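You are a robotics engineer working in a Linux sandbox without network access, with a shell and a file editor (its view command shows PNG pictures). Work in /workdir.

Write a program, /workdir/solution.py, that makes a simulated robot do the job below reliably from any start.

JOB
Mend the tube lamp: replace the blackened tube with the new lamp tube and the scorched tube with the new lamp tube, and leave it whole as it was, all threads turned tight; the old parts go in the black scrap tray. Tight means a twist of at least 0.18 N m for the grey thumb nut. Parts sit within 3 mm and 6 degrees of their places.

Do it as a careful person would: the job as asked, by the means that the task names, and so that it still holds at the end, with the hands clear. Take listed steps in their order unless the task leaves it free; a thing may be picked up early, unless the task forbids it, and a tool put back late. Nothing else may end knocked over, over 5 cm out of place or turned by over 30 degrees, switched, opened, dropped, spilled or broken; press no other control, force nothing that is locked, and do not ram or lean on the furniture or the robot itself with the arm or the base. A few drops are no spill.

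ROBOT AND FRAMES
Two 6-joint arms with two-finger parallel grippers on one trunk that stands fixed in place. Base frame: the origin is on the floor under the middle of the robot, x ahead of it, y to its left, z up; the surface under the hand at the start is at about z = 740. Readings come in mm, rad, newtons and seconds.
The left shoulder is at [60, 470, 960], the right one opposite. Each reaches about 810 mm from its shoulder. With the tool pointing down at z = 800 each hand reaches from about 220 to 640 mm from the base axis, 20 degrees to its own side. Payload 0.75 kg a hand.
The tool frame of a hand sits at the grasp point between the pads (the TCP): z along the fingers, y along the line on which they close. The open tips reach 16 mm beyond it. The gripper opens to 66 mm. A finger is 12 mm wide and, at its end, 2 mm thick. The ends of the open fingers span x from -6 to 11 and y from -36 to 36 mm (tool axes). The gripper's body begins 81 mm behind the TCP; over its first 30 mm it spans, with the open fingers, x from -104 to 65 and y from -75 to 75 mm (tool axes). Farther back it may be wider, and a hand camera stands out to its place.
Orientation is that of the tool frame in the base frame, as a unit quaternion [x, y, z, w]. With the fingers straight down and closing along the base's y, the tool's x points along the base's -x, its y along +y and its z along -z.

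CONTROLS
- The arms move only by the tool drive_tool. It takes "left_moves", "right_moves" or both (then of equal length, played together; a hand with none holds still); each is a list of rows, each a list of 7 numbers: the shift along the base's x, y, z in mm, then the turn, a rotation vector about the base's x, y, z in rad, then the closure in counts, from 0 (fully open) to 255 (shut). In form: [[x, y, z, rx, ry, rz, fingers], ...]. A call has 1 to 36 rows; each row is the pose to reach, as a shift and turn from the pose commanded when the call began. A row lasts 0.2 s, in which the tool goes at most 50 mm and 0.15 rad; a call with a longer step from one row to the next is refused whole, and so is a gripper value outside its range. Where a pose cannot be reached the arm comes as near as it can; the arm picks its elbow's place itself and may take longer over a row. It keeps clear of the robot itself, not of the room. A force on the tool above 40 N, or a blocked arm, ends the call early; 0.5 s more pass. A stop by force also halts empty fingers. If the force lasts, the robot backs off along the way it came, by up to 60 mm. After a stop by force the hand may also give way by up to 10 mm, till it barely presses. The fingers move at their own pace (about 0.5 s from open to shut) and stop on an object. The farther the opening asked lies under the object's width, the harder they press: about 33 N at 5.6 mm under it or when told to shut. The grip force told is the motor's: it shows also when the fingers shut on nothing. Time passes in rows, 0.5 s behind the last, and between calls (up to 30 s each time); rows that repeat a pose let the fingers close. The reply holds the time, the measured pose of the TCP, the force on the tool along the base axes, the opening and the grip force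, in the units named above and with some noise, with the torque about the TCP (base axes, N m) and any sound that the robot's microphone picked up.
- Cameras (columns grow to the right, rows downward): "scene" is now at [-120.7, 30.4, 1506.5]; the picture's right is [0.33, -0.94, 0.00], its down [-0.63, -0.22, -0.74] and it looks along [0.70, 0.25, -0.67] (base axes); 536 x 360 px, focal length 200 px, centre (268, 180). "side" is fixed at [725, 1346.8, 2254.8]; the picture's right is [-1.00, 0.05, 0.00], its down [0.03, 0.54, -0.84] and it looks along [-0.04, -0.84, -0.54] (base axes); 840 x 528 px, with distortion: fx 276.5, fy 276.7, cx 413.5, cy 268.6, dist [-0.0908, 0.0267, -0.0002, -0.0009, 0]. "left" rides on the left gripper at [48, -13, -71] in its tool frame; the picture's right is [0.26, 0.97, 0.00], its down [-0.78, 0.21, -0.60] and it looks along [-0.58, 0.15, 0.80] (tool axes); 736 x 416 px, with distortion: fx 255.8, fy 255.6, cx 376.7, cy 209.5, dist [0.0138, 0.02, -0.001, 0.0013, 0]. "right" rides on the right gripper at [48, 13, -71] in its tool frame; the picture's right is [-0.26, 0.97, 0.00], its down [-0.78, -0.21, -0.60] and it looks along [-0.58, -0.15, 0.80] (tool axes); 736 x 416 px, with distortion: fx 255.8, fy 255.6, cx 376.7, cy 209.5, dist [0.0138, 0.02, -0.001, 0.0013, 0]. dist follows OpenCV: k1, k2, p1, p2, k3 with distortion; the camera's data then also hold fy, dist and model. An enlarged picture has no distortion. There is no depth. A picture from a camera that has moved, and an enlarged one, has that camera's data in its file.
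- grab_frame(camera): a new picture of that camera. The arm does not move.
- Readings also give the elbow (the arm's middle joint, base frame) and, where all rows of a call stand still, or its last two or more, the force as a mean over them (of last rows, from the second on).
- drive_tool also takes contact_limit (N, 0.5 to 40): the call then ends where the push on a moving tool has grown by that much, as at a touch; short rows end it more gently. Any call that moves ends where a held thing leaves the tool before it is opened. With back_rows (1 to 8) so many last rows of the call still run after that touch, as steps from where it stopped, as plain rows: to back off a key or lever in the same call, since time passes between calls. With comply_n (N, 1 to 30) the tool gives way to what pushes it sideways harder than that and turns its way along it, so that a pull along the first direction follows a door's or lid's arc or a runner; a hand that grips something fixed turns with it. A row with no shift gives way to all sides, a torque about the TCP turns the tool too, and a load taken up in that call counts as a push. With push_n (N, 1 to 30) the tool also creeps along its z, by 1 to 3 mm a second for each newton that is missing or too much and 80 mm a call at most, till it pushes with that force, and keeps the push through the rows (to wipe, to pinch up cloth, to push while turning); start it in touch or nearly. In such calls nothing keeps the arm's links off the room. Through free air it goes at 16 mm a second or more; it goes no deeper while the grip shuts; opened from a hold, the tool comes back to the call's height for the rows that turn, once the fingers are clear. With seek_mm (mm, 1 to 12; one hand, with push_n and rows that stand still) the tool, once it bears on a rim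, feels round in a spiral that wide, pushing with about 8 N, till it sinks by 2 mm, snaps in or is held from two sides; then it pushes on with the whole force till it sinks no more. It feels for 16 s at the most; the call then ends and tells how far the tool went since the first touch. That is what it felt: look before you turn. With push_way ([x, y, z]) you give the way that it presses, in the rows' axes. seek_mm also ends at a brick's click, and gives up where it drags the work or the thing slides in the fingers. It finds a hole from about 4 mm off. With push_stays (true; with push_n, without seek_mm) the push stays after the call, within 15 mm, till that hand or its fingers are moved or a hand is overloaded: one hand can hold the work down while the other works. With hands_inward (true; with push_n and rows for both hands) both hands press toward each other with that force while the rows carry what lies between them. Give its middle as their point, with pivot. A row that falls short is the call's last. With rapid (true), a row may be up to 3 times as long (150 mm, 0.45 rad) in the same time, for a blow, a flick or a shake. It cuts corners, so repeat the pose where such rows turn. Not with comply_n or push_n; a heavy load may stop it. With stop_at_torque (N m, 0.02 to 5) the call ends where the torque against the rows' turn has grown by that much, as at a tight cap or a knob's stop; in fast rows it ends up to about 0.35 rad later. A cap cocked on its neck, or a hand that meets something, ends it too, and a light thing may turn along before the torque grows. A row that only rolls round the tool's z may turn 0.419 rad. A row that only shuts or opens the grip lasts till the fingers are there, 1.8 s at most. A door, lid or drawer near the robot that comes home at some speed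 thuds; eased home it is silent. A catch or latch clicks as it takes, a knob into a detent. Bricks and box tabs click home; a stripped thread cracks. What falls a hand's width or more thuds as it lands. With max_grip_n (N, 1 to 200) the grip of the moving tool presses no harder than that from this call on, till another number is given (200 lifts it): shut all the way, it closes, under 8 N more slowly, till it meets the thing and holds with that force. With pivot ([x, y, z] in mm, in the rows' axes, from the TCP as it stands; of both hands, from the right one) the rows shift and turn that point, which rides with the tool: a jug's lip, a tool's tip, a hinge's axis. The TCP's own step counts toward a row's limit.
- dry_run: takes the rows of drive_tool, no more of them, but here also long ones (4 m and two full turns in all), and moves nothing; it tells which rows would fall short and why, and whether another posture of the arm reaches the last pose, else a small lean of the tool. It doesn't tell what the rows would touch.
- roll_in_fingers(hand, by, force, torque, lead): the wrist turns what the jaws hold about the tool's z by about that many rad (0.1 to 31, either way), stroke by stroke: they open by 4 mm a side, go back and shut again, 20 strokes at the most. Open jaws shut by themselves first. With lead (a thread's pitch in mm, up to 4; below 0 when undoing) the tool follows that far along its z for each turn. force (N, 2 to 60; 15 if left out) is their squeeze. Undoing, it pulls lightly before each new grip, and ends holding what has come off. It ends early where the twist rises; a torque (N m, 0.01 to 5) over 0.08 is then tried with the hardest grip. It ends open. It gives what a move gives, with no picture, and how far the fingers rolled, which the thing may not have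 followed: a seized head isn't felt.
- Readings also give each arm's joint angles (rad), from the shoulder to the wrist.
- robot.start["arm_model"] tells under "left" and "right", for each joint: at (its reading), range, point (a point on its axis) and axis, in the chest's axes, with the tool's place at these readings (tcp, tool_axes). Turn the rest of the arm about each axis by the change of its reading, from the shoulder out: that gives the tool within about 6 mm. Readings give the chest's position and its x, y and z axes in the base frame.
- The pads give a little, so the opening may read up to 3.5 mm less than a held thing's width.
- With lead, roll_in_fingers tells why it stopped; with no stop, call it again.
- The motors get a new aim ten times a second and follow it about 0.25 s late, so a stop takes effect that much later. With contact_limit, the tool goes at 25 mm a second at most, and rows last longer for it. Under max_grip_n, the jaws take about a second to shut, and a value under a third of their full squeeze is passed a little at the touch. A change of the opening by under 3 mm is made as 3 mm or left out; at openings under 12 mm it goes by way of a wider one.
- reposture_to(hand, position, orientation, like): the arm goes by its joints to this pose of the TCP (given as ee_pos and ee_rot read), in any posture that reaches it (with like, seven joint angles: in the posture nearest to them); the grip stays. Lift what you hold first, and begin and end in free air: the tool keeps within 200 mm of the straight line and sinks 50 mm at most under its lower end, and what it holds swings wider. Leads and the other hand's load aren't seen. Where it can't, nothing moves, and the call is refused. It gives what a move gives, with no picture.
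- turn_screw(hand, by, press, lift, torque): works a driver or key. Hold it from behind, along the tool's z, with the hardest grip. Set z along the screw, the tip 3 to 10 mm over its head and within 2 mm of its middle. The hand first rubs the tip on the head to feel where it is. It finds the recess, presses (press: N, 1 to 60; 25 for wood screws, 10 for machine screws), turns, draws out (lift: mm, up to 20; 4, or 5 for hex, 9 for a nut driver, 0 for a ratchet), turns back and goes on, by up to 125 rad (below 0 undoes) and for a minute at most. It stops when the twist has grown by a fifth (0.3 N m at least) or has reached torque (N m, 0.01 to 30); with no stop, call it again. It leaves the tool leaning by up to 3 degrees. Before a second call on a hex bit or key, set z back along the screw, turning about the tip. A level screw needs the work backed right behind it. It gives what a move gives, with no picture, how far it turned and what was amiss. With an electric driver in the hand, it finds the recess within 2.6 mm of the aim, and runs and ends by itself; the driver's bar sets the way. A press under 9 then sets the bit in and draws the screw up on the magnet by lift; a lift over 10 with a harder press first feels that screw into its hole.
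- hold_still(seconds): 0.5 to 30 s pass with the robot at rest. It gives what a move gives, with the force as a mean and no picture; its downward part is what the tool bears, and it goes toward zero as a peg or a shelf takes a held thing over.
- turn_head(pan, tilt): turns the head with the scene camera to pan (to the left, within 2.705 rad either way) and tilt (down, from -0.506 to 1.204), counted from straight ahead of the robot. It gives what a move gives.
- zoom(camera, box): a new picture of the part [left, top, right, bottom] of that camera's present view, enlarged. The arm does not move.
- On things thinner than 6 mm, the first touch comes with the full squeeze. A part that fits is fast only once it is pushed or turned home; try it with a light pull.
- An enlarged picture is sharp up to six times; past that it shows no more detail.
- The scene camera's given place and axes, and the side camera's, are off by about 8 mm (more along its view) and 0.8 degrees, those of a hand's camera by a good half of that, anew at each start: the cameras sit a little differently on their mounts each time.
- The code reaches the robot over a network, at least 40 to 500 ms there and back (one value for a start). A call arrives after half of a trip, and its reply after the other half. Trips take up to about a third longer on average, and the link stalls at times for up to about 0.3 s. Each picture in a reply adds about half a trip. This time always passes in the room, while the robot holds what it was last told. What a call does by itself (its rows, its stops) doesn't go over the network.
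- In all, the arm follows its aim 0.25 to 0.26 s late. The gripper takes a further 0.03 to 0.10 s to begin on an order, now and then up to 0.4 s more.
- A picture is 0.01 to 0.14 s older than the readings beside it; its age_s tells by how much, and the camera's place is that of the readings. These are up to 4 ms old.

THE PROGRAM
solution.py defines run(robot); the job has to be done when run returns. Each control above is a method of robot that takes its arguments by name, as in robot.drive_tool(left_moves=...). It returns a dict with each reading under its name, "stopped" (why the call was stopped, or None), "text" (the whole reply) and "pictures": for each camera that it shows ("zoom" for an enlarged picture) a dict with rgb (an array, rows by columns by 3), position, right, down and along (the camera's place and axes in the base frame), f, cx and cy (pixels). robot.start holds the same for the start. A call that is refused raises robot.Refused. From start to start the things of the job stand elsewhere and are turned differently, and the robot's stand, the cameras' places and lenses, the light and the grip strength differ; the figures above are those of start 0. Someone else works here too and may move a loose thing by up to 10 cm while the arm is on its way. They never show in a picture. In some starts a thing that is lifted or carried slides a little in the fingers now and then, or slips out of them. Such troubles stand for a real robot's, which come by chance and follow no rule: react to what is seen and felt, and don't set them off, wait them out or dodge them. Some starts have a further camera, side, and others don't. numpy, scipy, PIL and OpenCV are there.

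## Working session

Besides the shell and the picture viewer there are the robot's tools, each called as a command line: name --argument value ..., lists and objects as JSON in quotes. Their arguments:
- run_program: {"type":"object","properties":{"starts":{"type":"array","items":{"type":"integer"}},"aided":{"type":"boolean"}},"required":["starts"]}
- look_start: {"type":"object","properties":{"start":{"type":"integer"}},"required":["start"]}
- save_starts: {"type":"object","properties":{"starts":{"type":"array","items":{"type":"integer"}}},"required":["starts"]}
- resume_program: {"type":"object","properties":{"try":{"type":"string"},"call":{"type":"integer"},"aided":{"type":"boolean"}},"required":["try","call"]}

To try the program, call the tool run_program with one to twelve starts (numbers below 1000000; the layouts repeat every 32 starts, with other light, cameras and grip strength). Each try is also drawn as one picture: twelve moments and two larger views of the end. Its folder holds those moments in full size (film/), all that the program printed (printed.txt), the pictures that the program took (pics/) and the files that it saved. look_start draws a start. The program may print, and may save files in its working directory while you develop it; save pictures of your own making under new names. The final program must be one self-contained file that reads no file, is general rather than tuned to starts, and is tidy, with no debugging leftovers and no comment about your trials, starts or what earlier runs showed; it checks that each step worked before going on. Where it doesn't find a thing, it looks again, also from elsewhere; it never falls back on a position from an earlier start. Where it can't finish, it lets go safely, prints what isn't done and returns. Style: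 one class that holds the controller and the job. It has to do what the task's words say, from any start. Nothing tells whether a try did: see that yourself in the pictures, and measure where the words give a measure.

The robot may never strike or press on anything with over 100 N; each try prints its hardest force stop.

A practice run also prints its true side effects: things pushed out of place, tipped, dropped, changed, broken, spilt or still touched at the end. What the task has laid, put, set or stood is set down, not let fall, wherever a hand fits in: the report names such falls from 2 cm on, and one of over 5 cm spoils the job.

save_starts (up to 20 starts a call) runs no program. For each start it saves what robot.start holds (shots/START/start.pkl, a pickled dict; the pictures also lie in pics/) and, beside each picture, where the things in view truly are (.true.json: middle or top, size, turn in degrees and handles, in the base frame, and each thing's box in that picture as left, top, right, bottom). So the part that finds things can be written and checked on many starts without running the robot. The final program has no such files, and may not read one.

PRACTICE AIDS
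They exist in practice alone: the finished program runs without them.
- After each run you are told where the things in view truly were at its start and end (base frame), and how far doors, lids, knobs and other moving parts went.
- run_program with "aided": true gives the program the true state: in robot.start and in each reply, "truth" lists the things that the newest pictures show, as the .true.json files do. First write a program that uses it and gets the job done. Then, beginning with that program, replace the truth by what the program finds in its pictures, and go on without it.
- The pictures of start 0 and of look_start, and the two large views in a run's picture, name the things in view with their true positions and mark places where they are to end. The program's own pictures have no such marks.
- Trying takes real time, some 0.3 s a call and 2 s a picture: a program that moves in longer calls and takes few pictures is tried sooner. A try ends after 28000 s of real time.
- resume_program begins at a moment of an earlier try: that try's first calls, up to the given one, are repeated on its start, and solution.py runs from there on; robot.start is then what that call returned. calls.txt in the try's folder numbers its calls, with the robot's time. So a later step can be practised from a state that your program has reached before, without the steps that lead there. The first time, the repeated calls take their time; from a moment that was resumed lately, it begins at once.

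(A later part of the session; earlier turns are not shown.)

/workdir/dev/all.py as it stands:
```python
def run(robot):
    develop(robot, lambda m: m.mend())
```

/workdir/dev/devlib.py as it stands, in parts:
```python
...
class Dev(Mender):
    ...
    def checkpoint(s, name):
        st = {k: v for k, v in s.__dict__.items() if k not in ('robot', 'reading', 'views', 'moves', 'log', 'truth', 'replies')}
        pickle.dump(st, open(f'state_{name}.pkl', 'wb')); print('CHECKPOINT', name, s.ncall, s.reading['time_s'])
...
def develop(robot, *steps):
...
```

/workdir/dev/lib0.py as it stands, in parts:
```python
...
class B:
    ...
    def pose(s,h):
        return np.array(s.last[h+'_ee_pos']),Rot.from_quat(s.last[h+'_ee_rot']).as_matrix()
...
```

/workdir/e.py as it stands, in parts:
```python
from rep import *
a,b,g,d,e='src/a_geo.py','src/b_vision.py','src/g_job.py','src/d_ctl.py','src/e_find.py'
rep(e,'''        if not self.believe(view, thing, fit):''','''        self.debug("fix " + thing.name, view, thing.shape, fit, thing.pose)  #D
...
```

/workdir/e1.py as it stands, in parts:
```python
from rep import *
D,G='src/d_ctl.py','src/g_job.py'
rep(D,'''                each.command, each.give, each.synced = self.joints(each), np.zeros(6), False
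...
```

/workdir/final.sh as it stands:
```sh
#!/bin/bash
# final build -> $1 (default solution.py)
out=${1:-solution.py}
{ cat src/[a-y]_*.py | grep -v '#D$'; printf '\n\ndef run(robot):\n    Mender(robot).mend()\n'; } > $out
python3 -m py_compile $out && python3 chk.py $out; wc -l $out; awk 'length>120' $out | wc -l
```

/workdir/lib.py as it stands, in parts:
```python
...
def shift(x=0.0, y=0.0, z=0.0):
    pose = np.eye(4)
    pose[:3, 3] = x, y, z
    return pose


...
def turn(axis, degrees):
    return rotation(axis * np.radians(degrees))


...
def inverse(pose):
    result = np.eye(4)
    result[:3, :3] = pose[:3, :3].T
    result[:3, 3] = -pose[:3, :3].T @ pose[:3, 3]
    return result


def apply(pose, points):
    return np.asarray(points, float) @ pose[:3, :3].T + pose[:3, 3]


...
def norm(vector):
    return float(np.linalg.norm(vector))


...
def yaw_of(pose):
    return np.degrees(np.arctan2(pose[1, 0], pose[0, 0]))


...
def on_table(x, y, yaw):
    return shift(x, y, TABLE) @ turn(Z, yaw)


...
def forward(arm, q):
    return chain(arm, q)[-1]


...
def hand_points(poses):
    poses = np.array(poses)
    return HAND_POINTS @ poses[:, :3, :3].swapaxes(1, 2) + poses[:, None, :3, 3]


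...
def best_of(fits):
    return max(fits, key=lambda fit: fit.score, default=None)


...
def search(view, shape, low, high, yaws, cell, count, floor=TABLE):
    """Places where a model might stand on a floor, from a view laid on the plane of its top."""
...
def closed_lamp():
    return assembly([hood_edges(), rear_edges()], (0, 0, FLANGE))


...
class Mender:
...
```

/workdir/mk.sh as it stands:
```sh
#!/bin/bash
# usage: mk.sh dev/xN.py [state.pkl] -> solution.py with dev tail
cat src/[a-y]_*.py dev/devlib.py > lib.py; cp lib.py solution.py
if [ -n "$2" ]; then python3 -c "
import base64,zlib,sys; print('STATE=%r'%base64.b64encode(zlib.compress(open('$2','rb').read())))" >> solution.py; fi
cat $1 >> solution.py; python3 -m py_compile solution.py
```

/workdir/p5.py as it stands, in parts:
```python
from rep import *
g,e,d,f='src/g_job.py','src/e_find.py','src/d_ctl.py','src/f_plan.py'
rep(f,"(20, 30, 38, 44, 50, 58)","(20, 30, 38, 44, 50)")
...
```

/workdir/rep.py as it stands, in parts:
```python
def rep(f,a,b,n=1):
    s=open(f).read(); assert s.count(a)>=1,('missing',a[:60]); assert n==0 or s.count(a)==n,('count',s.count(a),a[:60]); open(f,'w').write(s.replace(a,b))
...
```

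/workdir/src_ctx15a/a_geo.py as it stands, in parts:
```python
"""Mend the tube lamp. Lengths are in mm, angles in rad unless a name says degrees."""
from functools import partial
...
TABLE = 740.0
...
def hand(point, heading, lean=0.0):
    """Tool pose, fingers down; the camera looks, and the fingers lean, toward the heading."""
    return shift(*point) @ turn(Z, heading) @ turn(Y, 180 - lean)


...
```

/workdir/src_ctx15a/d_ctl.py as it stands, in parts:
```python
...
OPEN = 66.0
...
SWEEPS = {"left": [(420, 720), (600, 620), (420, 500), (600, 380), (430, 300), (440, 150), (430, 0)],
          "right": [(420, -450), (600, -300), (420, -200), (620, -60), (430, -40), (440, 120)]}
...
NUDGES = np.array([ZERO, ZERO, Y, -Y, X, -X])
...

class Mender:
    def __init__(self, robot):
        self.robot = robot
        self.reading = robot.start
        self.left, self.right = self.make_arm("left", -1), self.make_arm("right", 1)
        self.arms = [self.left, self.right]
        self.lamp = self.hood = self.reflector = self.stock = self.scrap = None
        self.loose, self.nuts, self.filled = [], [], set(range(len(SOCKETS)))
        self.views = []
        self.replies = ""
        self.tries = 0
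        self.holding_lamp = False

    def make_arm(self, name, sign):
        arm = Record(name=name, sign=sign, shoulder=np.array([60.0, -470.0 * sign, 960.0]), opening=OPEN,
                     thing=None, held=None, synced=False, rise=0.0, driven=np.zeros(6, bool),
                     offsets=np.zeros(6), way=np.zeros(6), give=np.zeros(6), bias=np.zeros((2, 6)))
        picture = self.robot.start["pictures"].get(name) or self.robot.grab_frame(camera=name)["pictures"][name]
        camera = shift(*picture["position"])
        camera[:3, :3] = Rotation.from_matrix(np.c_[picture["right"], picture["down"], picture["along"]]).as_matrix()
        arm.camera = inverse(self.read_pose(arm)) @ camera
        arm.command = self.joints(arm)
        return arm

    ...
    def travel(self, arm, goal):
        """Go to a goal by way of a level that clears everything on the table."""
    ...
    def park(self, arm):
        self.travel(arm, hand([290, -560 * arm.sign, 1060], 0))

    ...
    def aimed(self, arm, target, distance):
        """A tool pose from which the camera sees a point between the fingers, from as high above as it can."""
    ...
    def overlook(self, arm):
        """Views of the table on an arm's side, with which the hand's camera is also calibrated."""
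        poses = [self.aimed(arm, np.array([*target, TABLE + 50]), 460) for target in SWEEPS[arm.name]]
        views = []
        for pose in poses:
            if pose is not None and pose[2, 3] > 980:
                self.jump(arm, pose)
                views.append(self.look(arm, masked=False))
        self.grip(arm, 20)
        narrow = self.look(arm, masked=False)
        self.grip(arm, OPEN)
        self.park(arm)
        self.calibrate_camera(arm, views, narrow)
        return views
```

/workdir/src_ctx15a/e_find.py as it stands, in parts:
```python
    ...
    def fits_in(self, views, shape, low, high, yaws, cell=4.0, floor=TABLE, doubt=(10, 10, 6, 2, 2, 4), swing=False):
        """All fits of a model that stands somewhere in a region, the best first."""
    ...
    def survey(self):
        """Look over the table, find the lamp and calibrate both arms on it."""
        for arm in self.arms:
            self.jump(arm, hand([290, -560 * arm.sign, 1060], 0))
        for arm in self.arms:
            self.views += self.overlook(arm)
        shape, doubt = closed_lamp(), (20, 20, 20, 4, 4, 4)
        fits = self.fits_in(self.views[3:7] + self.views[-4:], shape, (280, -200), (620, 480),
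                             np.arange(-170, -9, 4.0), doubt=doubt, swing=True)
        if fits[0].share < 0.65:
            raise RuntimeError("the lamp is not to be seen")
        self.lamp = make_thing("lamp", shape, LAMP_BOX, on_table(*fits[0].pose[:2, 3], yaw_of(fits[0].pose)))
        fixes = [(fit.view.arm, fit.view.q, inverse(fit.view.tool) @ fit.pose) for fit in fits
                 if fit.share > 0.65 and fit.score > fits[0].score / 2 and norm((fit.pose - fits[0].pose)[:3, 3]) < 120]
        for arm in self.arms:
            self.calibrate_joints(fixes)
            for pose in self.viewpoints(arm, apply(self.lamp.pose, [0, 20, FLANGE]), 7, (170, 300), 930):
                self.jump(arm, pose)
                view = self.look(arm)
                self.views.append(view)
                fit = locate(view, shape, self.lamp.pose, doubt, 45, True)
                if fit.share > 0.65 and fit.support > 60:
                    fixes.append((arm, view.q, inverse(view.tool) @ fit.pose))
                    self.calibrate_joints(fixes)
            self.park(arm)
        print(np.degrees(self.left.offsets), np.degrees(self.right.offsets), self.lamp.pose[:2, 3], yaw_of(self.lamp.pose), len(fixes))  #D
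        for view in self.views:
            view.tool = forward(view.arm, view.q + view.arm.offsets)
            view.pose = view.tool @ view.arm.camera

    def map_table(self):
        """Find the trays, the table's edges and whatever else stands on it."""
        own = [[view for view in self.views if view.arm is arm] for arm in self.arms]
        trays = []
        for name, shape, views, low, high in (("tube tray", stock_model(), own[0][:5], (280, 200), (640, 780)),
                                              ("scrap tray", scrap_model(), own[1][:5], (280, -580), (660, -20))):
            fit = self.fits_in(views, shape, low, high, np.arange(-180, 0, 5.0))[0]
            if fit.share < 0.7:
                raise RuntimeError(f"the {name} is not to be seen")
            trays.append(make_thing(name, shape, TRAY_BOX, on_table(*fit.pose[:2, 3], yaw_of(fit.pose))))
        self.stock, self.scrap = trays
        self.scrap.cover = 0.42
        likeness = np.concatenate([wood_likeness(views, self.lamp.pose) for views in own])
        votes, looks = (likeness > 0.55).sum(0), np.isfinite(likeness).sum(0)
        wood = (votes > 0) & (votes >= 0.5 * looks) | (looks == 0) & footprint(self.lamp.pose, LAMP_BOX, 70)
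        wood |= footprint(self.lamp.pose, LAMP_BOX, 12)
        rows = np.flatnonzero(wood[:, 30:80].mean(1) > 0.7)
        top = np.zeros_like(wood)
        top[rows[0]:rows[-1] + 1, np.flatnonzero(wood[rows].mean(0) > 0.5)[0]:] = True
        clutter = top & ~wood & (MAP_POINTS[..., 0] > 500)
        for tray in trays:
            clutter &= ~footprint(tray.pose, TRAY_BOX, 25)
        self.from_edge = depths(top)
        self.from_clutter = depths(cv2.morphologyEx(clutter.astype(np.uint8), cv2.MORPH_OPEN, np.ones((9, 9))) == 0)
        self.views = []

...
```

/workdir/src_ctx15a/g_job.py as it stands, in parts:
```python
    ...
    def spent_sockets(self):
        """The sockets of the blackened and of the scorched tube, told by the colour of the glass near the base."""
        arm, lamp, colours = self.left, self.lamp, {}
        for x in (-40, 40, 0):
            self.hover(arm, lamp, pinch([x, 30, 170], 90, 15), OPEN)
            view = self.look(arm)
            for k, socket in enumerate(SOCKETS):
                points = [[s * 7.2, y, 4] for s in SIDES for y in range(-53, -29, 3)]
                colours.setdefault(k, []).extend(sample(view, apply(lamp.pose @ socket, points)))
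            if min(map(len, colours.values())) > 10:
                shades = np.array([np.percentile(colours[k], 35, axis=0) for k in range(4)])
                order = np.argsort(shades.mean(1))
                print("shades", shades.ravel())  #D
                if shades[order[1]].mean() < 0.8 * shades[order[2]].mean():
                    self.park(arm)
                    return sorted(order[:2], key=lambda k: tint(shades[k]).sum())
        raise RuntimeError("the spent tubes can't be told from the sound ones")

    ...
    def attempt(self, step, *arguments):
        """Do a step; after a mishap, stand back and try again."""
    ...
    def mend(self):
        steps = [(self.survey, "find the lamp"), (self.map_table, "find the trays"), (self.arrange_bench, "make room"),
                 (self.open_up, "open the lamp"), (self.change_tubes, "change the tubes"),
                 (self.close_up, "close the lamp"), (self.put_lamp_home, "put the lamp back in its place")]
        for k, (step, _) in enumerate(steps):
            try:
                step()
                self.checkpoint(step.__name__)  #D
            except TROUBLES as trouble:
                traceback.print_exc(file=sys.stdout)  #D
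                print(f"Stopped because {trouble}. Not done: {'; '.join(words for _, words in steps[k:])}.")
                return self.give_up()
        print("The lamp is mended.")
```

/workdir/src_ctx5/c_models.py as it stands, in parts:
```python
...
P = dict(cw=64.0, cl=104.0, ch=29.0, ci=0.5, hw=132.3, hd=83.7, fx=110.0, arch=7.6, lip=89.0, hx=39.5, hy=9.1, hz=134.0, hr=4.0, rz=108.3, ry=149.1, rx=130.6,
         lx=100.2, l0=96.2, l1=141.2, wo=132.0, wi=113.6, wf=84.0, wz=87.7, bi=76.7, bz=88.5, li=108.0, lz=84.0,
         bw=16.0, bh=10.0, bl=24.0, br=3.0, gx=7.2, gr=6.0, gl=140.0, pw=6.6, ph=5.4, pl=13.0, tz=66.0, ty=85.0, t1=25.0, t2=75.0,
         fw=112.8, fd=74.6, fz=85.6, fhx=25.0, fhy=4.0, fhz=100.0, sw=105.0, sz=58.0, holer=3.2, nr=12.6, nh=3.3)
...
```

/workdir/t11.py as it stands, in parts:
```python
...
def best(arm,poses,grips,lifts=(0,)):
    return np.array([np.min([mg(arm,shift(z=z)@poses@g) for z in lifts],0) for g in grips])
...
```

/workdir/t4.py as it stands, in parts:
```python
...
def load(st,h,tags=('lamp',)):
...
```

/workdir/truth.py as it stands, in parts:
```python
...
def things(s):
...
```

View /workdir/runs/059_start258/leaf1.png

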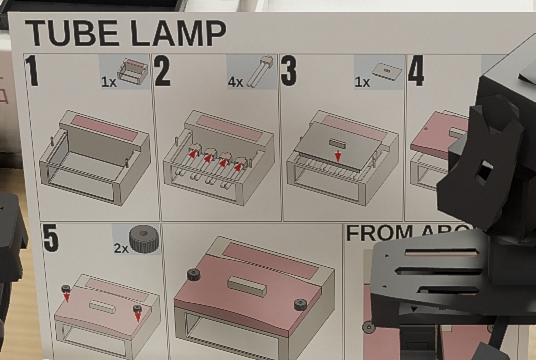

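View /workdir/runs/057_start258/film.png

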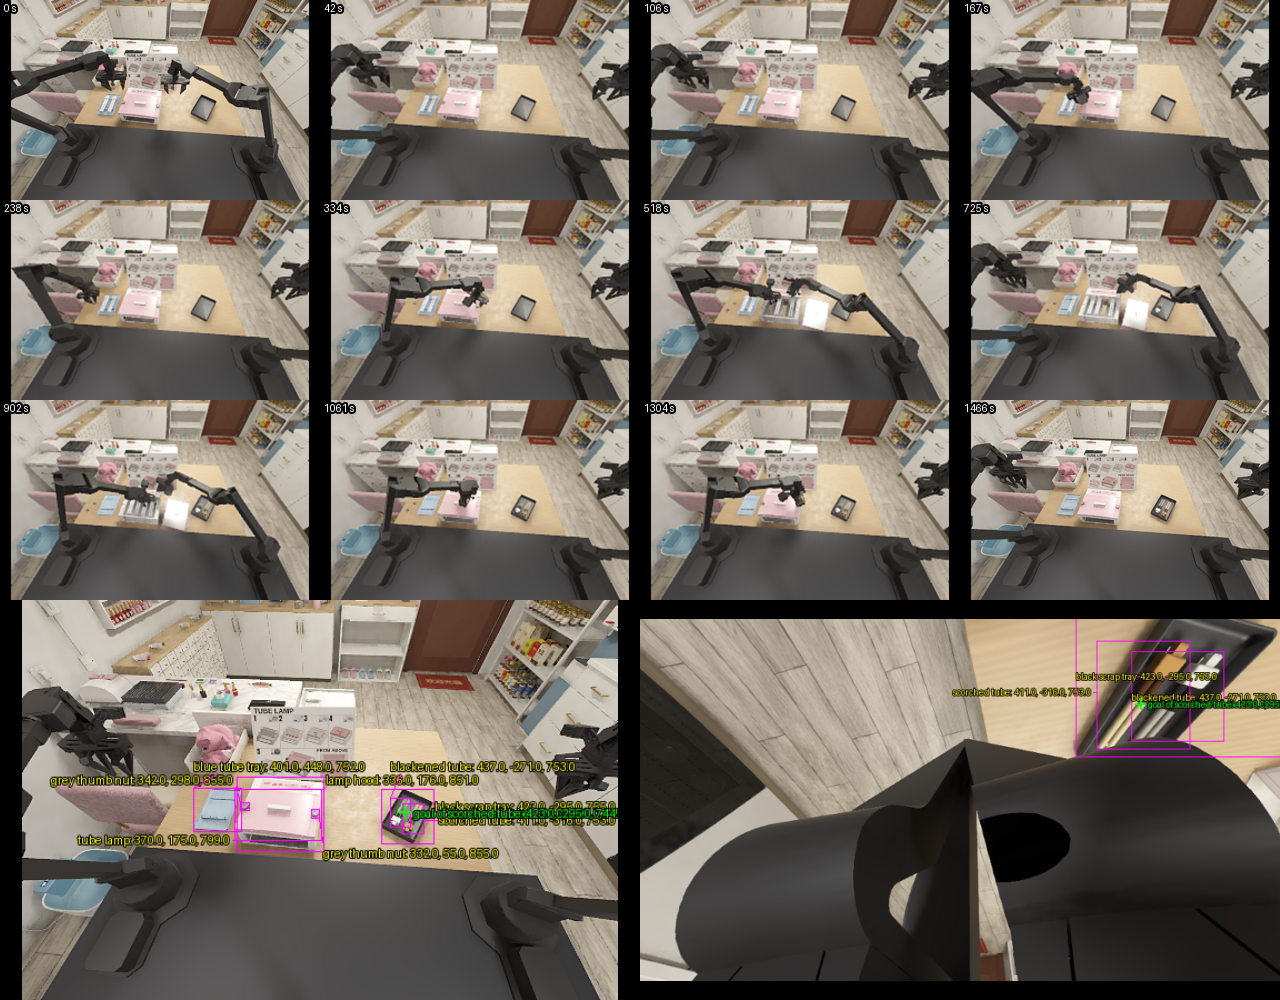

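```bash
cd /workdir && ./final.sh >/dev/null; sed -n 1,44p dev/devlib.py; sed -n 60,90p dev/devlib.py; cat truth.py; cat py; python3 - <<'E'
from truth import things
for s in range(32):
    T=things(s)
    T=T if isinstance(T,list) else list(T.values())
    print(s,[(t['name'],t.get('centre'),t.get('size'),t.get('yaw')) for t in T if 'leaflet' in t['name']][:1])
E
```

```text
# ---- dev only
import pickle, time, sys, contextlib, traceback, base64, zlib
np.set_printoptions(precision=1, suppress=True, linewidth=190)
def draw(view, items, sc=1):
    im = cv2.resize(cv2.cvtColor(view.picture['rgb'], cv2.COLOR_RGB2BGR), None, fx=sc, fy=sc, interpolation=cv2.INTER_CUBIC)
    for shape, pose in items:
        s = project(view, shape, pose)
        if not len(s.spots): continue
        find_edges(view, s, 3); miss = abs(s.found - (s.spots * s.normal).sum(1)[:, None]); good = ((miss < 1.3) & (s.belief > 0)).any(1)
        for p, g, c in zip(s.spots, good, s.clear):
            if c: cv2.circle(im, tuple(np.int32(((p + .5) * sc - .5) * 16)), 13, (0, 170, 0) if g else (0, 0, 255), -1, cv2.LINE_AA, 4)
    return im
class Dev(Mender):
    def __init__(s, robot):
        s.truth = robot.start.get('truth'); s.ncall = 0; s.log = []; s.moves = []
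        class Tap:
            start = robot.start
            Refused = robot.Refused
            def __getattr__(t, name):
                def f(**k):
                    s.ncall += 1
                    r = getattr(robot, name)(**k)
                    if r.get('truth'): s.truth = r['truth']
                    extra = [l for l in r['text'].split('\n') if not l.startswith(('time_s', 'left_', 'right_', 'chest', 'head pan', 'picture', 'stops so far')) and 'joints allow' not in l and l.strip()]
                    if extra and name != 'grab_frame': print(f'    <{s.ncall}>', ' '.join(extra)[:200])
                    return r
                return f
        super().__init__(Tap())
    def look(s, arm, masked=True):
        v = super().look(arm, masked)
        v.n = s.ncall
        p = {k: x for k, x in v.picture.items() if k != 'rgb'}
        s.log.append(dict(n=s.ncall, arm=arm.name, q=v.q, offsets=arm.offsets.copy(), camera=arm.camera.copy(), width=v.width, picture=p, held=arm.held if arm.thing else None, lamp=s.lamp and s.lamp.pose, items=[]))
        return v
    def note(s, arm, goal, free):
        r = s.reading
        s.moves.append(dict(n=s.ncall, arm=arm.name, q=s.joints(arm), goal=goal, cmd=arm.command.copy(), way=arm.way.copy(), free=free, F=r[arm.name + '_wrist_force'], T=r[arm.name + '_torque']))
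    def debug(s, tag, view, shape, fit, before):
        d = inverse(before @ shift(*shape.centre)) @ fit.pose @ shift(*shape.centre)
        print(f'  [{view.n}] {view.arm.name[0]} {tag} share {fit.share:.2f} sup {fit.support:.0f} sc {fit.score:.0f} cov {fit.cover:.2f} sp {max(fit.spread[:2]):.1f} moved', d[:3, 3], np.degrees(rotvec(d)))
        for e in s.log:
            if e['n'] == view.n: e['items'].append((tag, inverse(view.pose) @ fit.pose))
        cv2.imwrite(f'd{view.n:04d}_{tag.replace(" ", "_")}.jpg', draw(view, [(shape, fit.pose)]))
        for p in (s.hood, s.reflector):
            if p: p.slopes, p.share, p.shape = SLOPES, 0.68, (hood_model if p is s.hood else reflector_model)()
        for t in [s.lamp, s.stock, s.scrap, *s.nuts, *s.loose]:
            if t: vars(t.shape).setdefault('plain', np.zeros((0, 3)))
        for p in (s.hood, s.reflector):
            if p: p.bare.plain = p.covered.plain = np.zeros((0, 3))
        if s.reflector: s.reflector.way, s.hood.way, s.reflector.capture, s.hood.capture = REFLECTOR_WAY, HOOD_WAY, 1.4, 2.4
    def dump(s):
        pickle.dump(dict(views=s.log, moves=s.moves), open('log.pkl', 'wb'))
def develop(robot, *steps):
    with open('out.txt', 'w', buffering=1) as out, contextlib.redirect_stdout(out):
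        m = Dev(robot)
        try:
            if 'STATE' in globals(): m.restore()
            for step in steps:
                step(m) if callable(step) else (getattr(m, step)(), m.checkpoint(step))
            print('ALL DONE')
        except Exception: traceback.print_exc(file=out)
        finally: m.dump()
import json,glob,pickle,numpy as np
def things(s):
    th={}
    for f in glob.glob(f'shots/{s}/pics/*.true.json'):
        for t in json.load(open(f))['things']:
            if 'centre' in t and 'size' in t:
                th[(t['name'],tuple(t['centre']))]=t
    out={}
    for k,t in sorted(th.items()): out.setdefault(t['name'],[]).append(t)
    return out
if __name__=='__main__':
  SL=np.array([60,470]);SR=np.array([60,-470])
  for s in range(32):
    T=things(s);h=T['lamp hood'][0];c=np.array(h['centre'][:2]);a=np.radians(h['yaw'])
    X=np.array([np.cos(a),np.sin(a)]);Y=np.array([-X[1],X[0]])
    d=lambda p:f"{np.linalg.norm(p-SL):4.0f}/{np.linalg.norm(p-SR):4.0f}"
    print(f"{s:2d} yaw{h['yaw']:5.0f} nutL",d(c-122*X),'nutR',d(c+122*X),'hood',d(c),'sock',*[d(c+x*X+60*Y) for x in(-75,-25,25,75)],'scrap',d(np.array(T['black scrap tray'][0]['centre'][:2])) if 'black scrap tray' in T else None)
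#!/bin/bash
PYTHONPATH=/workdir:$PYTHONPATH exec python3 "$@"Traceback (most recent call last):
  File "<stdin>", line 5, in <module>
TypeError: list indices must be integers or slices, not str
```

```bash
cd /workdir && cat > t91.py <<'E'
import glob,pickle,re,sys,numpy as np
from lib import *
from truth import things
for f in sorted(glob.glob(sys.argv[1])):
    s=int(re.search(r'start(\d+)',f)[1]); T=things(s%32)
    try: L=pickle.load(open(f,'rb'))
    except Exception as e: continue
    if not L['views']: continue
    off={a:[v for v in L['views'] if v['arm']==a][-1]['offsets'] for a in('left','right')}
    arms={n:Record(name=n,sign=g,shoulder=np.array([60.,-470.*g,960.])) for n,g in(('left',-1),('right',1))}
    M=L['moves']; P=hand_points([forward(arms[m['arm']],m['q']+off[m['arm']]) for m in M])
    tips=np.array([apply(forward(arms[m['arm']],m['q']+off[m['arm']]),[[0,-36,16],[0,36,16]]) for m in M]); P=np.concatenate([P,tips],1)
    jump=np.array([m['free']=='jump' for m in M])
    out=''
    for name in ('tube lamp leaflet',):
        if name not in T: out+=' no leaflet'; continue
        t=T[name][0]; loc=apply(inverse(shift(*t['centre'])@turn(Z,t['yaw'])),P)
        d=np.linalg.norm(np.maximum(abs(loc)-np.array(t['size'])/2,0),axis=2).min(1)
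        out+=f" leaflet {t['centre'][:2]} jump {d[jump].min():.0f} (n={[m['n'] for m,j in zip(M,jump) if j][d[jump].argmin()]}) all {d.min():.0f} (n={M[d.argmin()]['n']})"
    print(f[5:17],s%32,out,'lowest jump z',P[jump][...,2].min().round(),'max x',P[jump][...,0].max().round())
E
./py t91.py 'runs/05[057]_start*/log.pkl'
```

```text
050_start202 10  leaflet [760.0, 78.0] jump 95 (n=47) all 54 (n=271) lowest jump z 911.0 max x 583.0
050_start258 2  leaflet [680.0, 130.0] jump 101 (n=49) all 65 (n=249) lowest jump z 907.0 max x 583.0
050_start259 3  no leaflet lowest jump z 911.0 max x 583.0
050_start260 4  no leaflet lowest jump z 910.0 max x 605.0
050_start262 6  leaflet [788.0, 173.0] jump 209 (n=9) all 94 (n=243) lowest jump z 921.0 max x 588.0
050_start274 18  leaflet [733.0, 184.0] jump 91 (n=45) all 57 (n=260) lowest jump z 908.0 max x 581.0
050_start275 19  no leaflet lowest jump z 902.0 max x 588.0
050_start276 20  no leaflet lowest jump z 910.0 max x 615.0
050_start279 23  no leaflet lowest jump z 906.0 max x 610.0
050_start280 24  no leaflet lowest jump z 904.0 max x 584.0
050_start284 28  no leaflet lowest jump z 909.0 max x 582.0
050_start285 29  no leaflet lowest jump z 920.0 max x 588.0
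055_start202 10  leaflet [760.0, 78.0] jump 139 (n=587) all 56 (n=747) lowest jump z 908.0 max x 584.0
055_start203 11  no leaflet lowest jump z 904.0 max x 592.0
055_start210 18  leaflet [733.0, 184.0] jump 82 (n=47) all 30 (n=579) lowest jump z 903.0 max x 595.0
055_start213 21  no leaflet lowest jump z 919.0 max x 584.0
055_start258 2  leaflet [680.0, 130.0] jump 100 (n=49) all 18 (n=388) lowest jump z 907.0 max x 584.0
055_start259 3  no leaflet lowest jump z 911.0 max x 584.0
055_start262 6  leaflet [788.0, 173.0] jump 210 (n=9) all 93 (n=250) lowest jump z 922.0 max x 588.0
055_start274 18  leaflet [733.0, 184.0] jump 85 (n=45) all 27 (n=573) lowest jump z 908.0 max x 582.0
055_start276 20  no leaflet lowest jump z 911.0 max x 615.0
055_start279 23  no leaflet lowest jump z 907.0 max x 648.0
055_start280 24  no leaflet lowest jump z 916.0 max x 584.0
055_start284 28  no leaflet lowest jump z 907.0 max x 588.0
057_start203 11  no leaflet lowest jump z 904.0 max x 586.0
057_start258 2  leaflet [680.0, 130.0] jump 101 (n=49) all 21 (n=378) lowest jump z 907.0 max x 583.0
057_start288 0  leaflet [823.0, 193.0] jump 141 (n=63) all 88 (n=318) lowest jump z 914.0 max x 591.0
057_start289 1  no leaflet lowest jump z 910.0 max x 589.0
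057_start292 4  no leaflet lowest jump z 928.0 max x 606.0
057_start293 5  no leaflet lowest jump z 914.0 max x 586.0
057_start295 7  no leaflet lowest jump z 914.0 max x 584.0
057_start296 8  no leaflet lowest jump z 911.0 max x 588.0
057_start297 9  no leaflet lowest jump z 891.0 max x 654.0
057_start300 12  no leaflet lowest jump z 928.0 max x 585.0
057_start305 17  no leaflet lowest jump z 899.0 max x 706.0
057_start319 31  no leaflet lowest jump z 911.0 max x 609.0
```

```bash
cd /workdir && cat > t92.py <<'E'
import glob,pickle,re,sys,numpy as np
from lib import *
from truth import things
res=[]
for f in sorted(sum((glob.glob(a) for a in sys.argv[1:]),[])):
    s=int(re.search(r'start(\d+)',f)[1]); T=things(s%32)
    try: L=pickle.load(open(f,'rb'))
    except Exception as e: continue
    if not L['views'] or L['views'][0]['n']>10: continue
    off={a:[v for v in L['views'] if v['arm']==a][-1]['offsets'] for a in('left','right')}
    arms={n:Record(name=n,sign=g,shoulder=np.array([60.,-470.*g,960.])) for n,g in(('left',-1),('right',1))}
    last={}; best={'lamp':(1e3,0),'leaf':(1e3,0),'maxx':(0,0)}
    h=T['lamp hood'][0]; lamp=on_table(*h['centre'][:2],h['yaw'])
    for m in L['moves']:
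        a=m['arm']
        if m['free']=='jump' and a in last and m['n']<70:
            poses=[forward(arms[a],q+off[a]) for q in np.linspace(last[a],m['q'],15)]
            P=np.concatenate([hand_points(poses),np.array([apply(p,[[0,-36,16],[0,36,16]]) for p in poses])],1).reshape(-1,3)
            loc=apply(inverse(lamp),P); lo,hi=np.array([-135,-87,0]),np.array([135,153,134])
            best['lamp']=min(best['lamp'],(round(np.linalg.norm(loc-np.clip(loc,lo,hi),axis=1).min()),m['n']))
            best['maxx']=max(best['maxx'],(round(P[P[:,2]<1030,0].max(initial=0)),m['n']))
            if 'tube lamp leaflet' in T:
                t=T['tube lamp leaflet'][0]; loc=apply(inverse(shift(*t['centre'])@turn(Z,t['yaw'])),P)
                best['leaf']=min(best['leaf'],(round(np.linalg.norm(np.maximum(abs(loc)-np.array(t['size'])/2,0),axis=1).min()),m['n']))
        last[a]=m['q']
    res.append((f[5:17],s%32,best))
print(len(res))
for k in ('lamp','leaf'): print(k,sorted((b[k],n,l) for n,l,b in res)[:8])
print('maxx',sorted(((b['maxx'],n,l) for n,l,b in res),reverse=True)[:8])
print([ (s,things(s)['tube lamp leaflet'][0]['centre']) for s in range(32) if 'tube lamp leaflet' in things(s)])
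print(sorted({n for s in range(32) for n in things(s)}))
E
./py t92.py 'runs/05[057]_start*/log.pkl' 'runs/04[024]_start*/log.pkl' 'runs/03[78]_start*/log.pkl'
```

```text
94
lamp [((23, 55), '057_start305', 17), ((26, 59), '038_start82/', 18), ((27, 62), '050_start274', 18), ((28, 33), '037_start66/', 2), ((28, 39), '038_start66/', 2), ((28, 39), '042_start187', 27), ((28, 39), '044_start200', 8), ((28, 39), '050_start275', 19)]
leaf [((69, 53), '050_start258', 2), ((69, 53), '055_start258', 2), ((69, 53), '057_start258', 2), ((71, 47), '037_start66/', 2), ((72, 53), '038_start66/', 2), ((82, 47), '044_start210', 18), ((82, 47), '055_start210', 18), ((85, 45), '055_start274', 18)]
maxx [((643, 49), '057_start297', 9), ((639, 49), '038_start137', 9), ((626, 49), '044_start201', 9), ((588, 49), '050_start285', 29), ((585, 49), '044_start203', 11), ((585, 49), '038_start157', 29), ((584, 49), '057_start203', 11), ((584, 49), '042_start187', 27)]
[(0, [823.0, 193.0, 873.0]), (2, [680.0, 130.0, 873.0]), (6, [788.0, 173.0, 873.0]), (10, [760.0, 78.0, 873.0]), (18, [733.0, 184.0, 873.0]), (22, [760.0, 251.0, 873.0]), (25, [730.0, 159.0, 873.0])]
['black scrap tray', 'blue tube tray', 'grey thumb nut', 'lamp hood', 'lamp tube', 'shirt basket', 'tube lamp', 'tube lamp leaflet']
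```

```bash
cd /workdir && python3 - <<'E'
from rep import *
rep('src/a_geo.py','''"""Mend the tube lamp. Lengths are in mm, angles in rad unless a name says degrees."""''','''"""Mend the tube lamp: open it, change its two spent tubes, close it and turn its nuts tight.

Things are found by fitting edge models to the hand cameras' pictures, which also calibrate the arms.
The left hand serves the sockets; the right one holds the lamp down and takes the old tubes to the scrap tray.

Poses are 4 x 4 matrices and lengths are in mm. Joint angles and rotation vectors are in rad; yaws, headings,
leans and tilts are in degrees.
"""''')
rep('src/d_ctl.py','''        poses = [self.aimed(arm, np.array([*target, TABLE + 50]), 460) for target in SWEEPS[arm.name]]
''','''        aside = 45 * NUDGES[self.tries % len(NUDGES)]
        poses = [self.aimed(arm, aside + [*target, TABLE + 50], 460) for target in SWEEPS[arm.name]]
''')
rep('src/e_find.py','''        """Look over the table, find the lamp and calibrate both arms on it."""
        for arm in self.arms:
            self.jump(arm, hand([290, -560 * arm.sign, 1060], 0))
        for arm in self.arms:
            self.views += self.overlook(arm)
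        shape, doubt = closed_lamp(), (20, 20, 20, 4, 4, 4)
        fits = self.fits_in(self.views[3:7] + self.views[-4:], shape, (280, -200), (620, 480),
                             np.arange(-170, -9, 4.0), doubt=doubt, swing=True)
        if fits[0].share < 0.65:
            raise RuntimeError("the lamp is not to be seen")
''','''        """Look over the table with both hands, and find what stands on it."""
        for arm in self.arms:
            self.jump(arm, arm.parked)
        views = [view for arm in self.arms for view in self.overlook(arm)]
        views += self.find_lamp(views[3:7] + views[-4:])
        for view in views:
            view.tool = forward(view.arm, view.q + view.arm.offsets)
            view.pose = view.tool @ view.arm.camera
        self.map_table([[view for view in views if view.arm is arm] for arm in self.arms])

    def find_lamp(self, views):
        """Find the lamp and calibrate both arms on it; give the closer views that this takes."""
        shape, doubt, closer = closed_lamp(), (20, 20, 20, 4, 4, 4), []
        fits = self.fits_in(views, shape, (280, -200), (620, 480), np.arange(-170, -9, 4.0), doubt=doubt, swing=True)
        if not fits or fits[0].share < 0.65:
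            raise InterruptedError("the lamp is not to be seen")
''')
rep('src/e_find.py','''                self.views.append(view)
''','''                closer.append(view)
''')
rep('src/e_find.py','''        for view in self.views:
            view.tool = forward(view.arm, view.q + view.arm.offsets)
            view.pose = view.tool @ view.arm.camera

    def map_table(self):
        """Find the trays, the table's edges and whatever else stands on it."""
        own = [[view for view in self.views if view.arm is arm] for arm in self.arms]
''','''        return closer

    def map_table(self, own):
        """Find the trays, the table's edges and whatever else stands on it, in each hand's own views."""
''')
rep('src/e_find.py','''            fit = self.fits_in(views, shape, low, high, np.arange(-180, 0, 5.0))[0]
            if fit.share < 0.7:
                raise RuntimeError(''','''            fit = best_of(self.fits_in(views, shape, low, high, np.arange(-180, 0, 5.0)))
            if not fit or fit.share < 0.7:
                raise InterruptedError(''')
rep('src/e_find.py','''        self.views = []
''','')
rep('src/d_ctl.py','''        self.views = []
''','')
rep('src/d_ctl.py','''        self.travel(arm, hand([290, -560 * arm.sign, 1060], 0))''','''        self.travel(arm, arm.parked)''')
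rep('src/d_ctl.py','''        arm = Record(name=name, sign=sign, shoulder=np.array([60.0, -470.0 * sign, 960.0]), opening=OPEN,
                     thing=None, held=None, synced=False, rise=0.0, driven=np.zeros(6, bool),
                     offsets''','''        arm = Record(name=name, sign=sign, shoulder=np.array([60.0, -470.0 * sign, 960.0]),
                     parked=hand([290, -560 * sign, 1060], 0), opening=OPEN,
                     thing=None, held=None, synced=False, rise=0.0, driven=np.zeros(6, bool),
                     offsets''')
rep('src/d_ctl.py','''class Mender:
    def __init__''','''class Mender:
    """The controller of both arms, and the job."""

    def __init__''')
rep('src/d_ctl.py','''        self.lamp = self.hood = self.reflector = self.stock = self.scrap = None
''','''        self.lamp = self.hood = self.reflector = self.stock = self.scrap = None
        self.home = self.from_edge = self.from_clutter = None
''')
rep('src/g_job.py','''raise RuntimeError("the spent tubes''','''raise InterruptedError("the spent tubes''')
rep('src/g_job.py','''        steps = [(self.survey, "find the lamp"), (self.map_table, "find the trays"), (self.arrange_bench, "make room"),
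                 (self.open_up, "open the lamp"), (self.change_tubes, "change the tubes"),
                 (self.close_up, "close the lamp"), (self.put_lamp_home, "put the lamp back in its place")]
''','''        steps = [(partial(self.attempt, self.survey), "find the lamp and the trays"),
                 (self.arrange_bench, "make room"),
                 (self.open_up, "open the lamp"),
                 (self.change_tubes, "change the tubes"),
                 (self.close_up, "close the lamp"),
                 (self.put_lamp_home, "put the lamp back in its place")]
''')
rep('src/g_job.py','self.checkpoint(step.__name__)  #D','self.checkpoint(getattr(step, "__name__", "survey"))  #D')
rep('dev/devlib.py',"        if s.reflector: s.reflector.way,","        for a in s.arms: a.parked = hand([290, -560 * a.sign, 1060], 0)\n        if s.reflector: s.reflector.way,")
E
grep -n "self.views" src/*; grep -n "gap=\|spare=" src/f_plan.py
cat > dev/x81.py <<'E'
def job(m):
    real, n = m.map_table, [0]
    def flaky(own):
        n[0] += 1
        real(own); print('MAP', n[0], m.lamp.pose[:2, 3], m.stock.pose[:2, 3], m.scrap.pose[:2, 3], [len(v) for v in own])
        if n[0] < 6: raise InterruptedError('test')
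    m.map_table = flaky
    m.attempt(m.survey)
def run(robot):
    develop(robot, job)
E
./mk.sh dev/x81.py
```

```text
(no output)
```

run_program --starts '[258,297]' --aided true

```text
start 258: the program ran to its end; ended at 689 s after 448 calls; force stops 0; side effects: none; picture: runs/060_start258/film.png
truly, at the start (base frame, mm): tube lamp middle [377.0, 173.0, 799.0], turned -93.0 degrees; lamp hood middle [345.0, 174.0, 851.0], turned -93.0 degrees; lamp tube middle [398.0, 477.0, 762.0], turned -90.0 degrees; lamp tube middle [398.0, 419.0, 762.0], turned -90.0 degrees; grey thumb nut middle [351.0, 296.0, 855.0], turned -93.0 degrees; grey thumb nut middle [338.0, 52.0, 855.0], turned -93.0 degrees; black scrap tray top [423.0, -295.0, 744.0], turned -120.0 degrees; blue tube tray middle [401.0, 448.0, 752.0], turned -90.0 degrees; black scrap tray middle [423.0, -295.0, 755.0], turned -120.0 degrees; tube lamp leaflet middle [680.0, 130.0, 873.0], turned -86.0 degrees
truly, at the end (base frame, mm): tube lamp middle [377.0, 173.0, 799.0], turned -93.0 degrees; lamp hood middle [345.0, 174.0, 851.0], turned -93.0 degrees; lamp tube middle [398.0, 477.0, 762.0], turned -90.0 degrees; lamp tube middle [398.0, 419.0, 762.0], turned -90.0 degrees; grey thumb nut middle [351.0, 296.0, 855.0], turned -93.0 degrees; grey thumb nut middle [338.0, 52.0, 855.0], turned -93.0 degrees; black scrap tray top [423.0, -295.0, 744.0], turned -120.0 degrees; blue tube tray middle [401.0, 448.0, 752.0], turned -90.0 degrees; black scrap tray middle [423.0, -295.0, 755.0], turned -120.0 degrees

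start 297: the program ran to its end; ended at 661 s after 429 calls; force stops 0; side effects: none; picture: runs/060_start297/film.png
truly, at the start (base frame, mm): tube lamp middle [520.0, 271.0, 799.0], turned -104.0 degrees; lamp hood middle [488.0, 279.0, 851.0], turned -104.0 degrees; lamp tube middle [476.0, 584.0, 762.0], turned -104.0 degrees; lamp tube middle [462.0, 528.0, 762.0], turned -104.0 degrees; grey thumb nut middle [518.0, 397.0, 855.0], turned -104.0 degrees; grey thumb nut middle [458.0, 161.0, 855.0], turned -104.0 degrees; black scrap tray top [575.0, -228.0, 744.0], turned -64.0 degrees; blue tube tray middle [472.0, 555.0, 752.0], turned -104.0 degrees
truly, at the end (base frame, mm): tube lamp middle [520.0, 271.0, 799.0], turned -104.0 degrees; lamp hood middle [488.0, 279.0, 851.0], turned -104.0 degrees; lamp tube middle [476.0, 584.0, 762.0], turned -104.0 degrees; lamp tube middle [462.0, 528.0, 762.0], turned -104.0 degrees; grey thumb nut middle [518.0, 397.0, 855.0], turned -104.0 degrees; grey thumb nut middle [458.0, 161.0, 855.0], turned -104.0 degrees; black scrap tray top [575.0, -228.0, 744.0], turned -64.0 degrees; blue tube tray middle [472.0, 555.0, 752.0], turned -104.0 degrees
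```

```bash
cd /workdir && grep -h "MAP\|Trying\|DONE\|Error\|<" runs/060_start*/out.txt | cut -c1-150; ./final.sh; grep -n "print(" solution.py; rm -rf src_ctx15b; cp -r src src_ctx15b; cp solution.py final_v1.py
```

```text
MAP 1 [347.1 170.4] [406.8 446.5] [ 421.1 -300.1] [14, 13]
Trying again: test
MAP 2 [347.2 170.5] [408.1 444. ] [ 421.4 -300. ] [14, 13]
Trying again: test
MAP 3 [347.3 170.5] [406.8 444.2] [ 422.  -299.4] [14, 13]
Trying again: test
MAP 4 [346.8 170.7] [406.3 443.7] [ 424.4 -299.6] [14, 13]
Trying again: test
MAP 5 [346.9 170.4] [407.5 444.3] [ 421.5 -299.6] [14, 13]
Trying again: test
MAP 6 [346.7 170.8] [403.  445.6] [ 425.4 -299.9] [14, 13]
ALL DONE
MAP 1 [490.4 283.3] [474.8 560.9] [ 581.7 -225.2] [14, 13]
Trying again: test
MAP 2 [490.5 284.2] [472.9 561.5] [ 581.5 -224.4] [14, 12]
Trying again: test
MAP 3 [490.7 284.8] [471.1 560.9] [ 588.  -223.6] [14, 13]
Trying again: test
MAP 4 [490.7 283.9] [472.8 562.6] [ 578.1 -219.5] [14, 13]
Trying again: test
MAP 5 [490.9 285.3] [472.5 559.5] [ 582.5 -223.2] [14, 13]
Trying again: test
MAP 6 [523.2 394.8] [437.1 658.9] [ 587.8 -253.9] [14, 6]
ALL DONE
unused local side find_edges
unused local score search
unused local label wood_likeness
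unused local view roughness
unused local points roughness
unused local width finger_hulls
unused local blade finger_hulls
unused local root finger_hulls
unused local offset moved
unused local goal press
unused local aside overlook
unused local view askew
unused local near askew
unused local yaws lying_fits
unused local reach lying_fits
unused local place holder_margin
unused local brace holder_grip
unused local lamps nut_margins
unused local side nut_margins
unused local tips long_grip
unused local across long_grip
unused local plate plate_margins
unused local poses plate_margins
unused local grip_level make_plate
unused local plan stroke
unused local height stroke
unused local rise stroke
unused local lane discard_tube
unused globals {'run'}
unused methods {'mend', '__init__'}
2246 solution.py
0
237:def footprint(pose, box, grow=0.0):
1176:        wood = (votes > 0) & (votes >= 0.5 * looks) | (looks == 0) & footprint(self.lamp.pose, LAMP_BOX, 70)
1177:        wood |= footprint(self.lamp.pose, LAMP_BOX, 12)
1183:            clutter &= ~footprint(tray.pose, TRAY_BOX, 25)
1379:        covered = [footprint(thing.pose, thing.box) for thing in (self.stock, self.scrap, *self.loose, *things)]
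1383:        return depths(~footprint(self.lamp.pose, LAMP_BOX))
1508:            from_lamp = depths(~footprint(lamps[k], LAMP_BOX)) - 6 * (k > 0)
2188:                print("Trying again:", mishap)
2222:                print("While letting go:", trouble)
2240:                print(f"Stopped because {trouble}. Not done: {'; '.join(words for _, words in steps[k:])}.")
2242:        print("The lamp is mended.")
```

```bash
cd /workdir && cut -c1-170 runs/060_start297/out.txt; cat off2.py
```

```text
left camera [ 46.2 -10.8 -69.6] 1.0 74
right camera [ 48.3  15.1 -75.8] 0.99 63
[-0.1 -0.2  0.5 -1.1 -0.8 -3.1] [-0.5 -0.1 -0.   3.  -2.2  3. ] [490.4 283.3] -104.0828682591244 16
MAP 1 [490.4 283.3] [474.8 560.9] [ 581.7 -225.2] [14, 13]
Trying again: test
left camera [ 46.1 -10.8 -69.6] 1.0 74
right camera [ 48.4  15.2 -75.8] 1.0 61
[-0.3 -0.3  0.5 -1.1 -0.8 -3. ] [-0.5 -0.3  0.4  3.  -2.5  2.8] [490.5 284.2] -103.83855458299179 15
MAP 2 [490.5 284.2] [472.9 561.5] [ 581.5 -224.4] [14, 12]
Trying again: test
left camera [ 46.2 -10.8 -69.7] 1.0 75
right camera [ 48.2  15.1 -75.4] 1.0 62
[-0.3 -0.2  0.5 -1.1 -0.7 -3.1] [-0.5  0.  -0.1  3.1 -2.3  2.8] [490.7 284.8] -103.91540118637053 16
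MAP 3 [490.7 284.8] [471.1 560.9] [ 588.  -223.6] [14, 13]
Trying again: test
left camera [ 46.1 -10.8 -69.6] 1.0 73
right camera [ 48.3  15.2 -75.8] 1.0 62
[-0.3 -0.2  0.3 -1.  -0.6 -2.9] [-0.6 -0.1  0.1  3.6 -2.3  2.3] [490.7 283.9] -103.76526885225978 16
MAP 4 [490.7 283.9] [472.8 562.6] [ 578.1 -219.5] [14, 13]
Trying again: test
left camera [ 46.1 -10.8 -69.7] 1.0 73
right camera [ 48.4  15.2 -75.8] 0.99 62
[-0.4 -0.3  0.6 -1.1 -0.9 -2.9] [-0.6  0.3 -0.7  3.1 -1.9  2.5] [490.9 285.3] -103.60589711594633 14
MAP 5 [490.9 285.3] [472.5 559.5] [ 582.5 -223.2] [14, 13]
Trying again: test
left camera [ 46.2 -10.8 -69.7] 1.0 72
right camera [ 48.2  15.2 -75.6] 0.99 62
[-14.4  -0.1   0.2  -1.1  -0.7  -2.9] [-0.  0.  0.  0. -0. -0.] [523.2 394.8] -89.65591656606419 13
MAP 6 [523.2 394.8] [437.1 658.9] [ 587.8 -253.9] [14, 6]
ALL DONE
from lib import *
import pickle, glob, os, time
ARMS={n:Record(name=n,sign=g,shoulder=np.array([60.,-470*g,960])) for n,g in (('left',-1),('right',1))}
def views(run):
    """n -> view (with .entry)"""
    L=pickle.load(open(f'runs/{run}/log.pkl','rb'))['views']; fs=sorted(glob.glob(f'runs/{run}/pics/*.png')+glob.glob(f'runs/{run}/pics/*.jpg'))
    import json
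    pos={}
    for f in fs:
        j=os.path.splitext(f)[0]+'.json'
        if os.path.exists(j): pos.setdefault(tuple(np.round(json.load(open(j))['position'],1)),[]).append(f)
    out={}
    for e in L:
        c=pos.get(tuple(np.round(e['picture']['position'],1)))
        if c: e['file']=c.pop(0) if len(c)>1 else c[0]; out[e['n']]=e
    return out
def view(e,masked=True):
    p=dict(e['picture'],rgb=cv2.imread(e['file'])[...,::-1].copy()); arm=ARMS[e['arm']]
    tool=forward(arm,e['q']+e['offsets']); v=make_view(p,tool@e['camera']); v.tool,v.width,v.picture,v.arm,v.n=tool,e['width'],p,arm,e['n']
    if masked: Mender.mask_fingers(None,v)
    return v
def sheet(ims,cols=2,name='v/a.png'):
    ims=list(ims)+[0*ims[0]]*(-len(ims)%cols); cv2.imwrite(name,np.vstack([np.hstack(ims[i:i+cols]) for i in range(0,len(ims),cols)]))
```

```bash
cd /workdir && ./mk.sh dev/all.py && ./final.sh >/dev/null && cat > t93.py <<'E'
from off2 import *
V=views('060_start297'); ns=sorted(V)
last=ns[-22:]
print([(n,V[n]['arm'][0],round(V[n]['width']),np.degrees(V[n]['offsets'][0]).round(1)) for n in last])
for n in last: print(n,V[n]['lamp'][:2,3],round(yaw_of(V[n]['lamp'])),np.degrees(V[n]['offsets']))
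sw=[n for n in last[:15] if V[n]['width']>50]
vs=[]
for n in sw:
    v=view(V[n]); v.q=V[n]['q']; vs.append(v)
fits=Mender.fits_in(None,vs[3:7]+vs[-4:],closed_lamp(),(280, -200), (620, 480), np.arange(-170, -9, 4.0), doubt=(20,20,20,4,4,4), swing=True)
for f in fits: print(f.view.n,f.view.arm.name,f.pose[:3,3],round(yaw_of(f.pose)),round(f.score),round(f.share,2),round(f.support))
E
./py t93.py
```

```text
[(380, 'l', 66, np.float64(-0.4)), (382, 'l', 66, np.float64(-0.4)), (384, 'l', 66, np.float64(-0.4)), (386, 'l', 66, np.float64(-0.4)), (388, 'l', 66, np.float64(-0.4)), (390, 'l', 66, np.float64(-0.4)), (392, 'l', 66, np.float64(-0.4)), (394, 'l', 20, np.float64(-0.4)), (398, 'r', 66, np.float64(-0.6)), (400, 'r', 66, np.float64(-0.6)), (402, 'r', 66, np.float64(-0.6)), (404, 'r', 66, np.float64(-0.6)), (406, 'r', 66, np.float64(-0.6)), (408, 'r', 66, np.float64(-0.6)), (410, 'r', 20, np.float64(-0.6)), (414, 'l', 66, np.float64(-15.3)), (416, 'l', 66, np.float64(-15.2)), (418, 'l', 66, np.float64(-15.0)), (420, 'l', 66, np.float64(-15.0)), (422, 'l', 66, np.float64(-15.2)), (424, 'l', 66, np.float64(-14.8)), (426, 'l', 66, np.float64(-14.8))]
380 [490.9 285.3] -104 [-0.4 -0.3  0.6 -1.1 -0.9 -2.9]
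382 [490.9 285.3] -104 [-0.4 -0.3  0.6 -1.1 -0.9 -2.9]
384 [490.9 285.3] -104 [-0.4 -0.3  0.6 -1.1 -0.9 -2.9]
386 [490.9 285.3] -104 [-0.4 -0.3  0.6 -1.1 -0.9 -2.9]
388 [490.9 285.3] -104 [-0.4 -0.3  0.6 -1.1 -0.9 -2.9]
390 [490.9 285.3] -104 [-0.4 -0.3  0.6 -1.1 -0.9 -2.9]
392 [490.9 285.3] -104 [-0.4 -0.3  0.6 -1.1 -0.9 -2.9]
394 [490.9 285.3] -104 [-0.4 -0.3  0.6 -1.1 -0.9 -2.9]
398 [490.9 285.3] -104 [-0.6  0.3 -0.7  3.1 -1.9  2.5]
400 [490.9 285.3] -104 [-0.6  0.3 -0.7  3.1 -1.9  2.5]
402 [490.9 285.3] -104 [-0.6  0.3 -0.7  3.1 -1.9  2.5]
404 [490.9 285.3] -104 [-0.6  0.3 -0.7  3.1 -1.9  2.5]
406 [490.9 285.3] -104 [-0.6  0.3 -0.7  3.1 -1.9  2.5]
408 [490.9 285.3] -104 [-0.6  0.3 -0.7  3.1 -1.9  2.5]
410 [490.9 285.3] -104 [-0.6  0.3 -0.7  3.1 -1.9  2.5]
414 [524.2 403.4] -89 [-15.3  -0.1   0.2  -1.2  -0.6  -2.8]
416 [524.5 402. ] -89 [-15.2  -0.    0.1  -1.1  -0.6  -2.8]
418 [524.3 400.6] -89 [-15.   -0.    0.1  -1.2  -0.6  -2.9]
420 [524.2 400.1] -89 [-15.   -0.    0.1  -1.1  -0.6  -2.9]
422 [524.4 401.5] -89 [-15.2  -0.1   0.2  -1.1  -0.7  -2.8]
424 [523.6 398.1] -89 [-14.8  -0.1   0.2  -1.1  -0.7  -2.9]
426 [523.9 398.6] -89 [-14.8  -0.1   0.2  -1.1  -0.7  -2.9]
392 left [491.3 286.4 739.7] -104 177 0.94 255
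390 left [490.1 285.7 739.1] -104 125 0.89 186
392 left [486.6 268.7 740. ] -102 111 0.73 205
386 left [494.2 283.5 739.1] -104 105 0.67 184
388 left [492.6 284.2 739. ] -104 104 0.82 173
386 left [488.3 288.  740.9] -104 88 0.69 180
406 right [485.6 279.9 758.2] -105 44 0.63 101
388 left [503.8 231.2 730.8] -13 31 0.52 112
390 left [307.2 325.1 769.5] -107 22 0.45 127
402 right [557.6 -10.9 743.6] -82 5 0.41 84
406 right [480.5 -16.5 748.3] -10 -3 0.38 83
408 right [396.5   3.9 749.1] -13 -6 0.39 102
408 right [390.1  22.5 736.5] -17 -10 0.38 96
402 right [512.5 -42.7 742.8] -70 -11 0.35 75
404 right [522.6  -5.  752.9] -166 -28 0.32 86
404 right [530.1 -36.4 746.9] -155 -42 0.28 81
```

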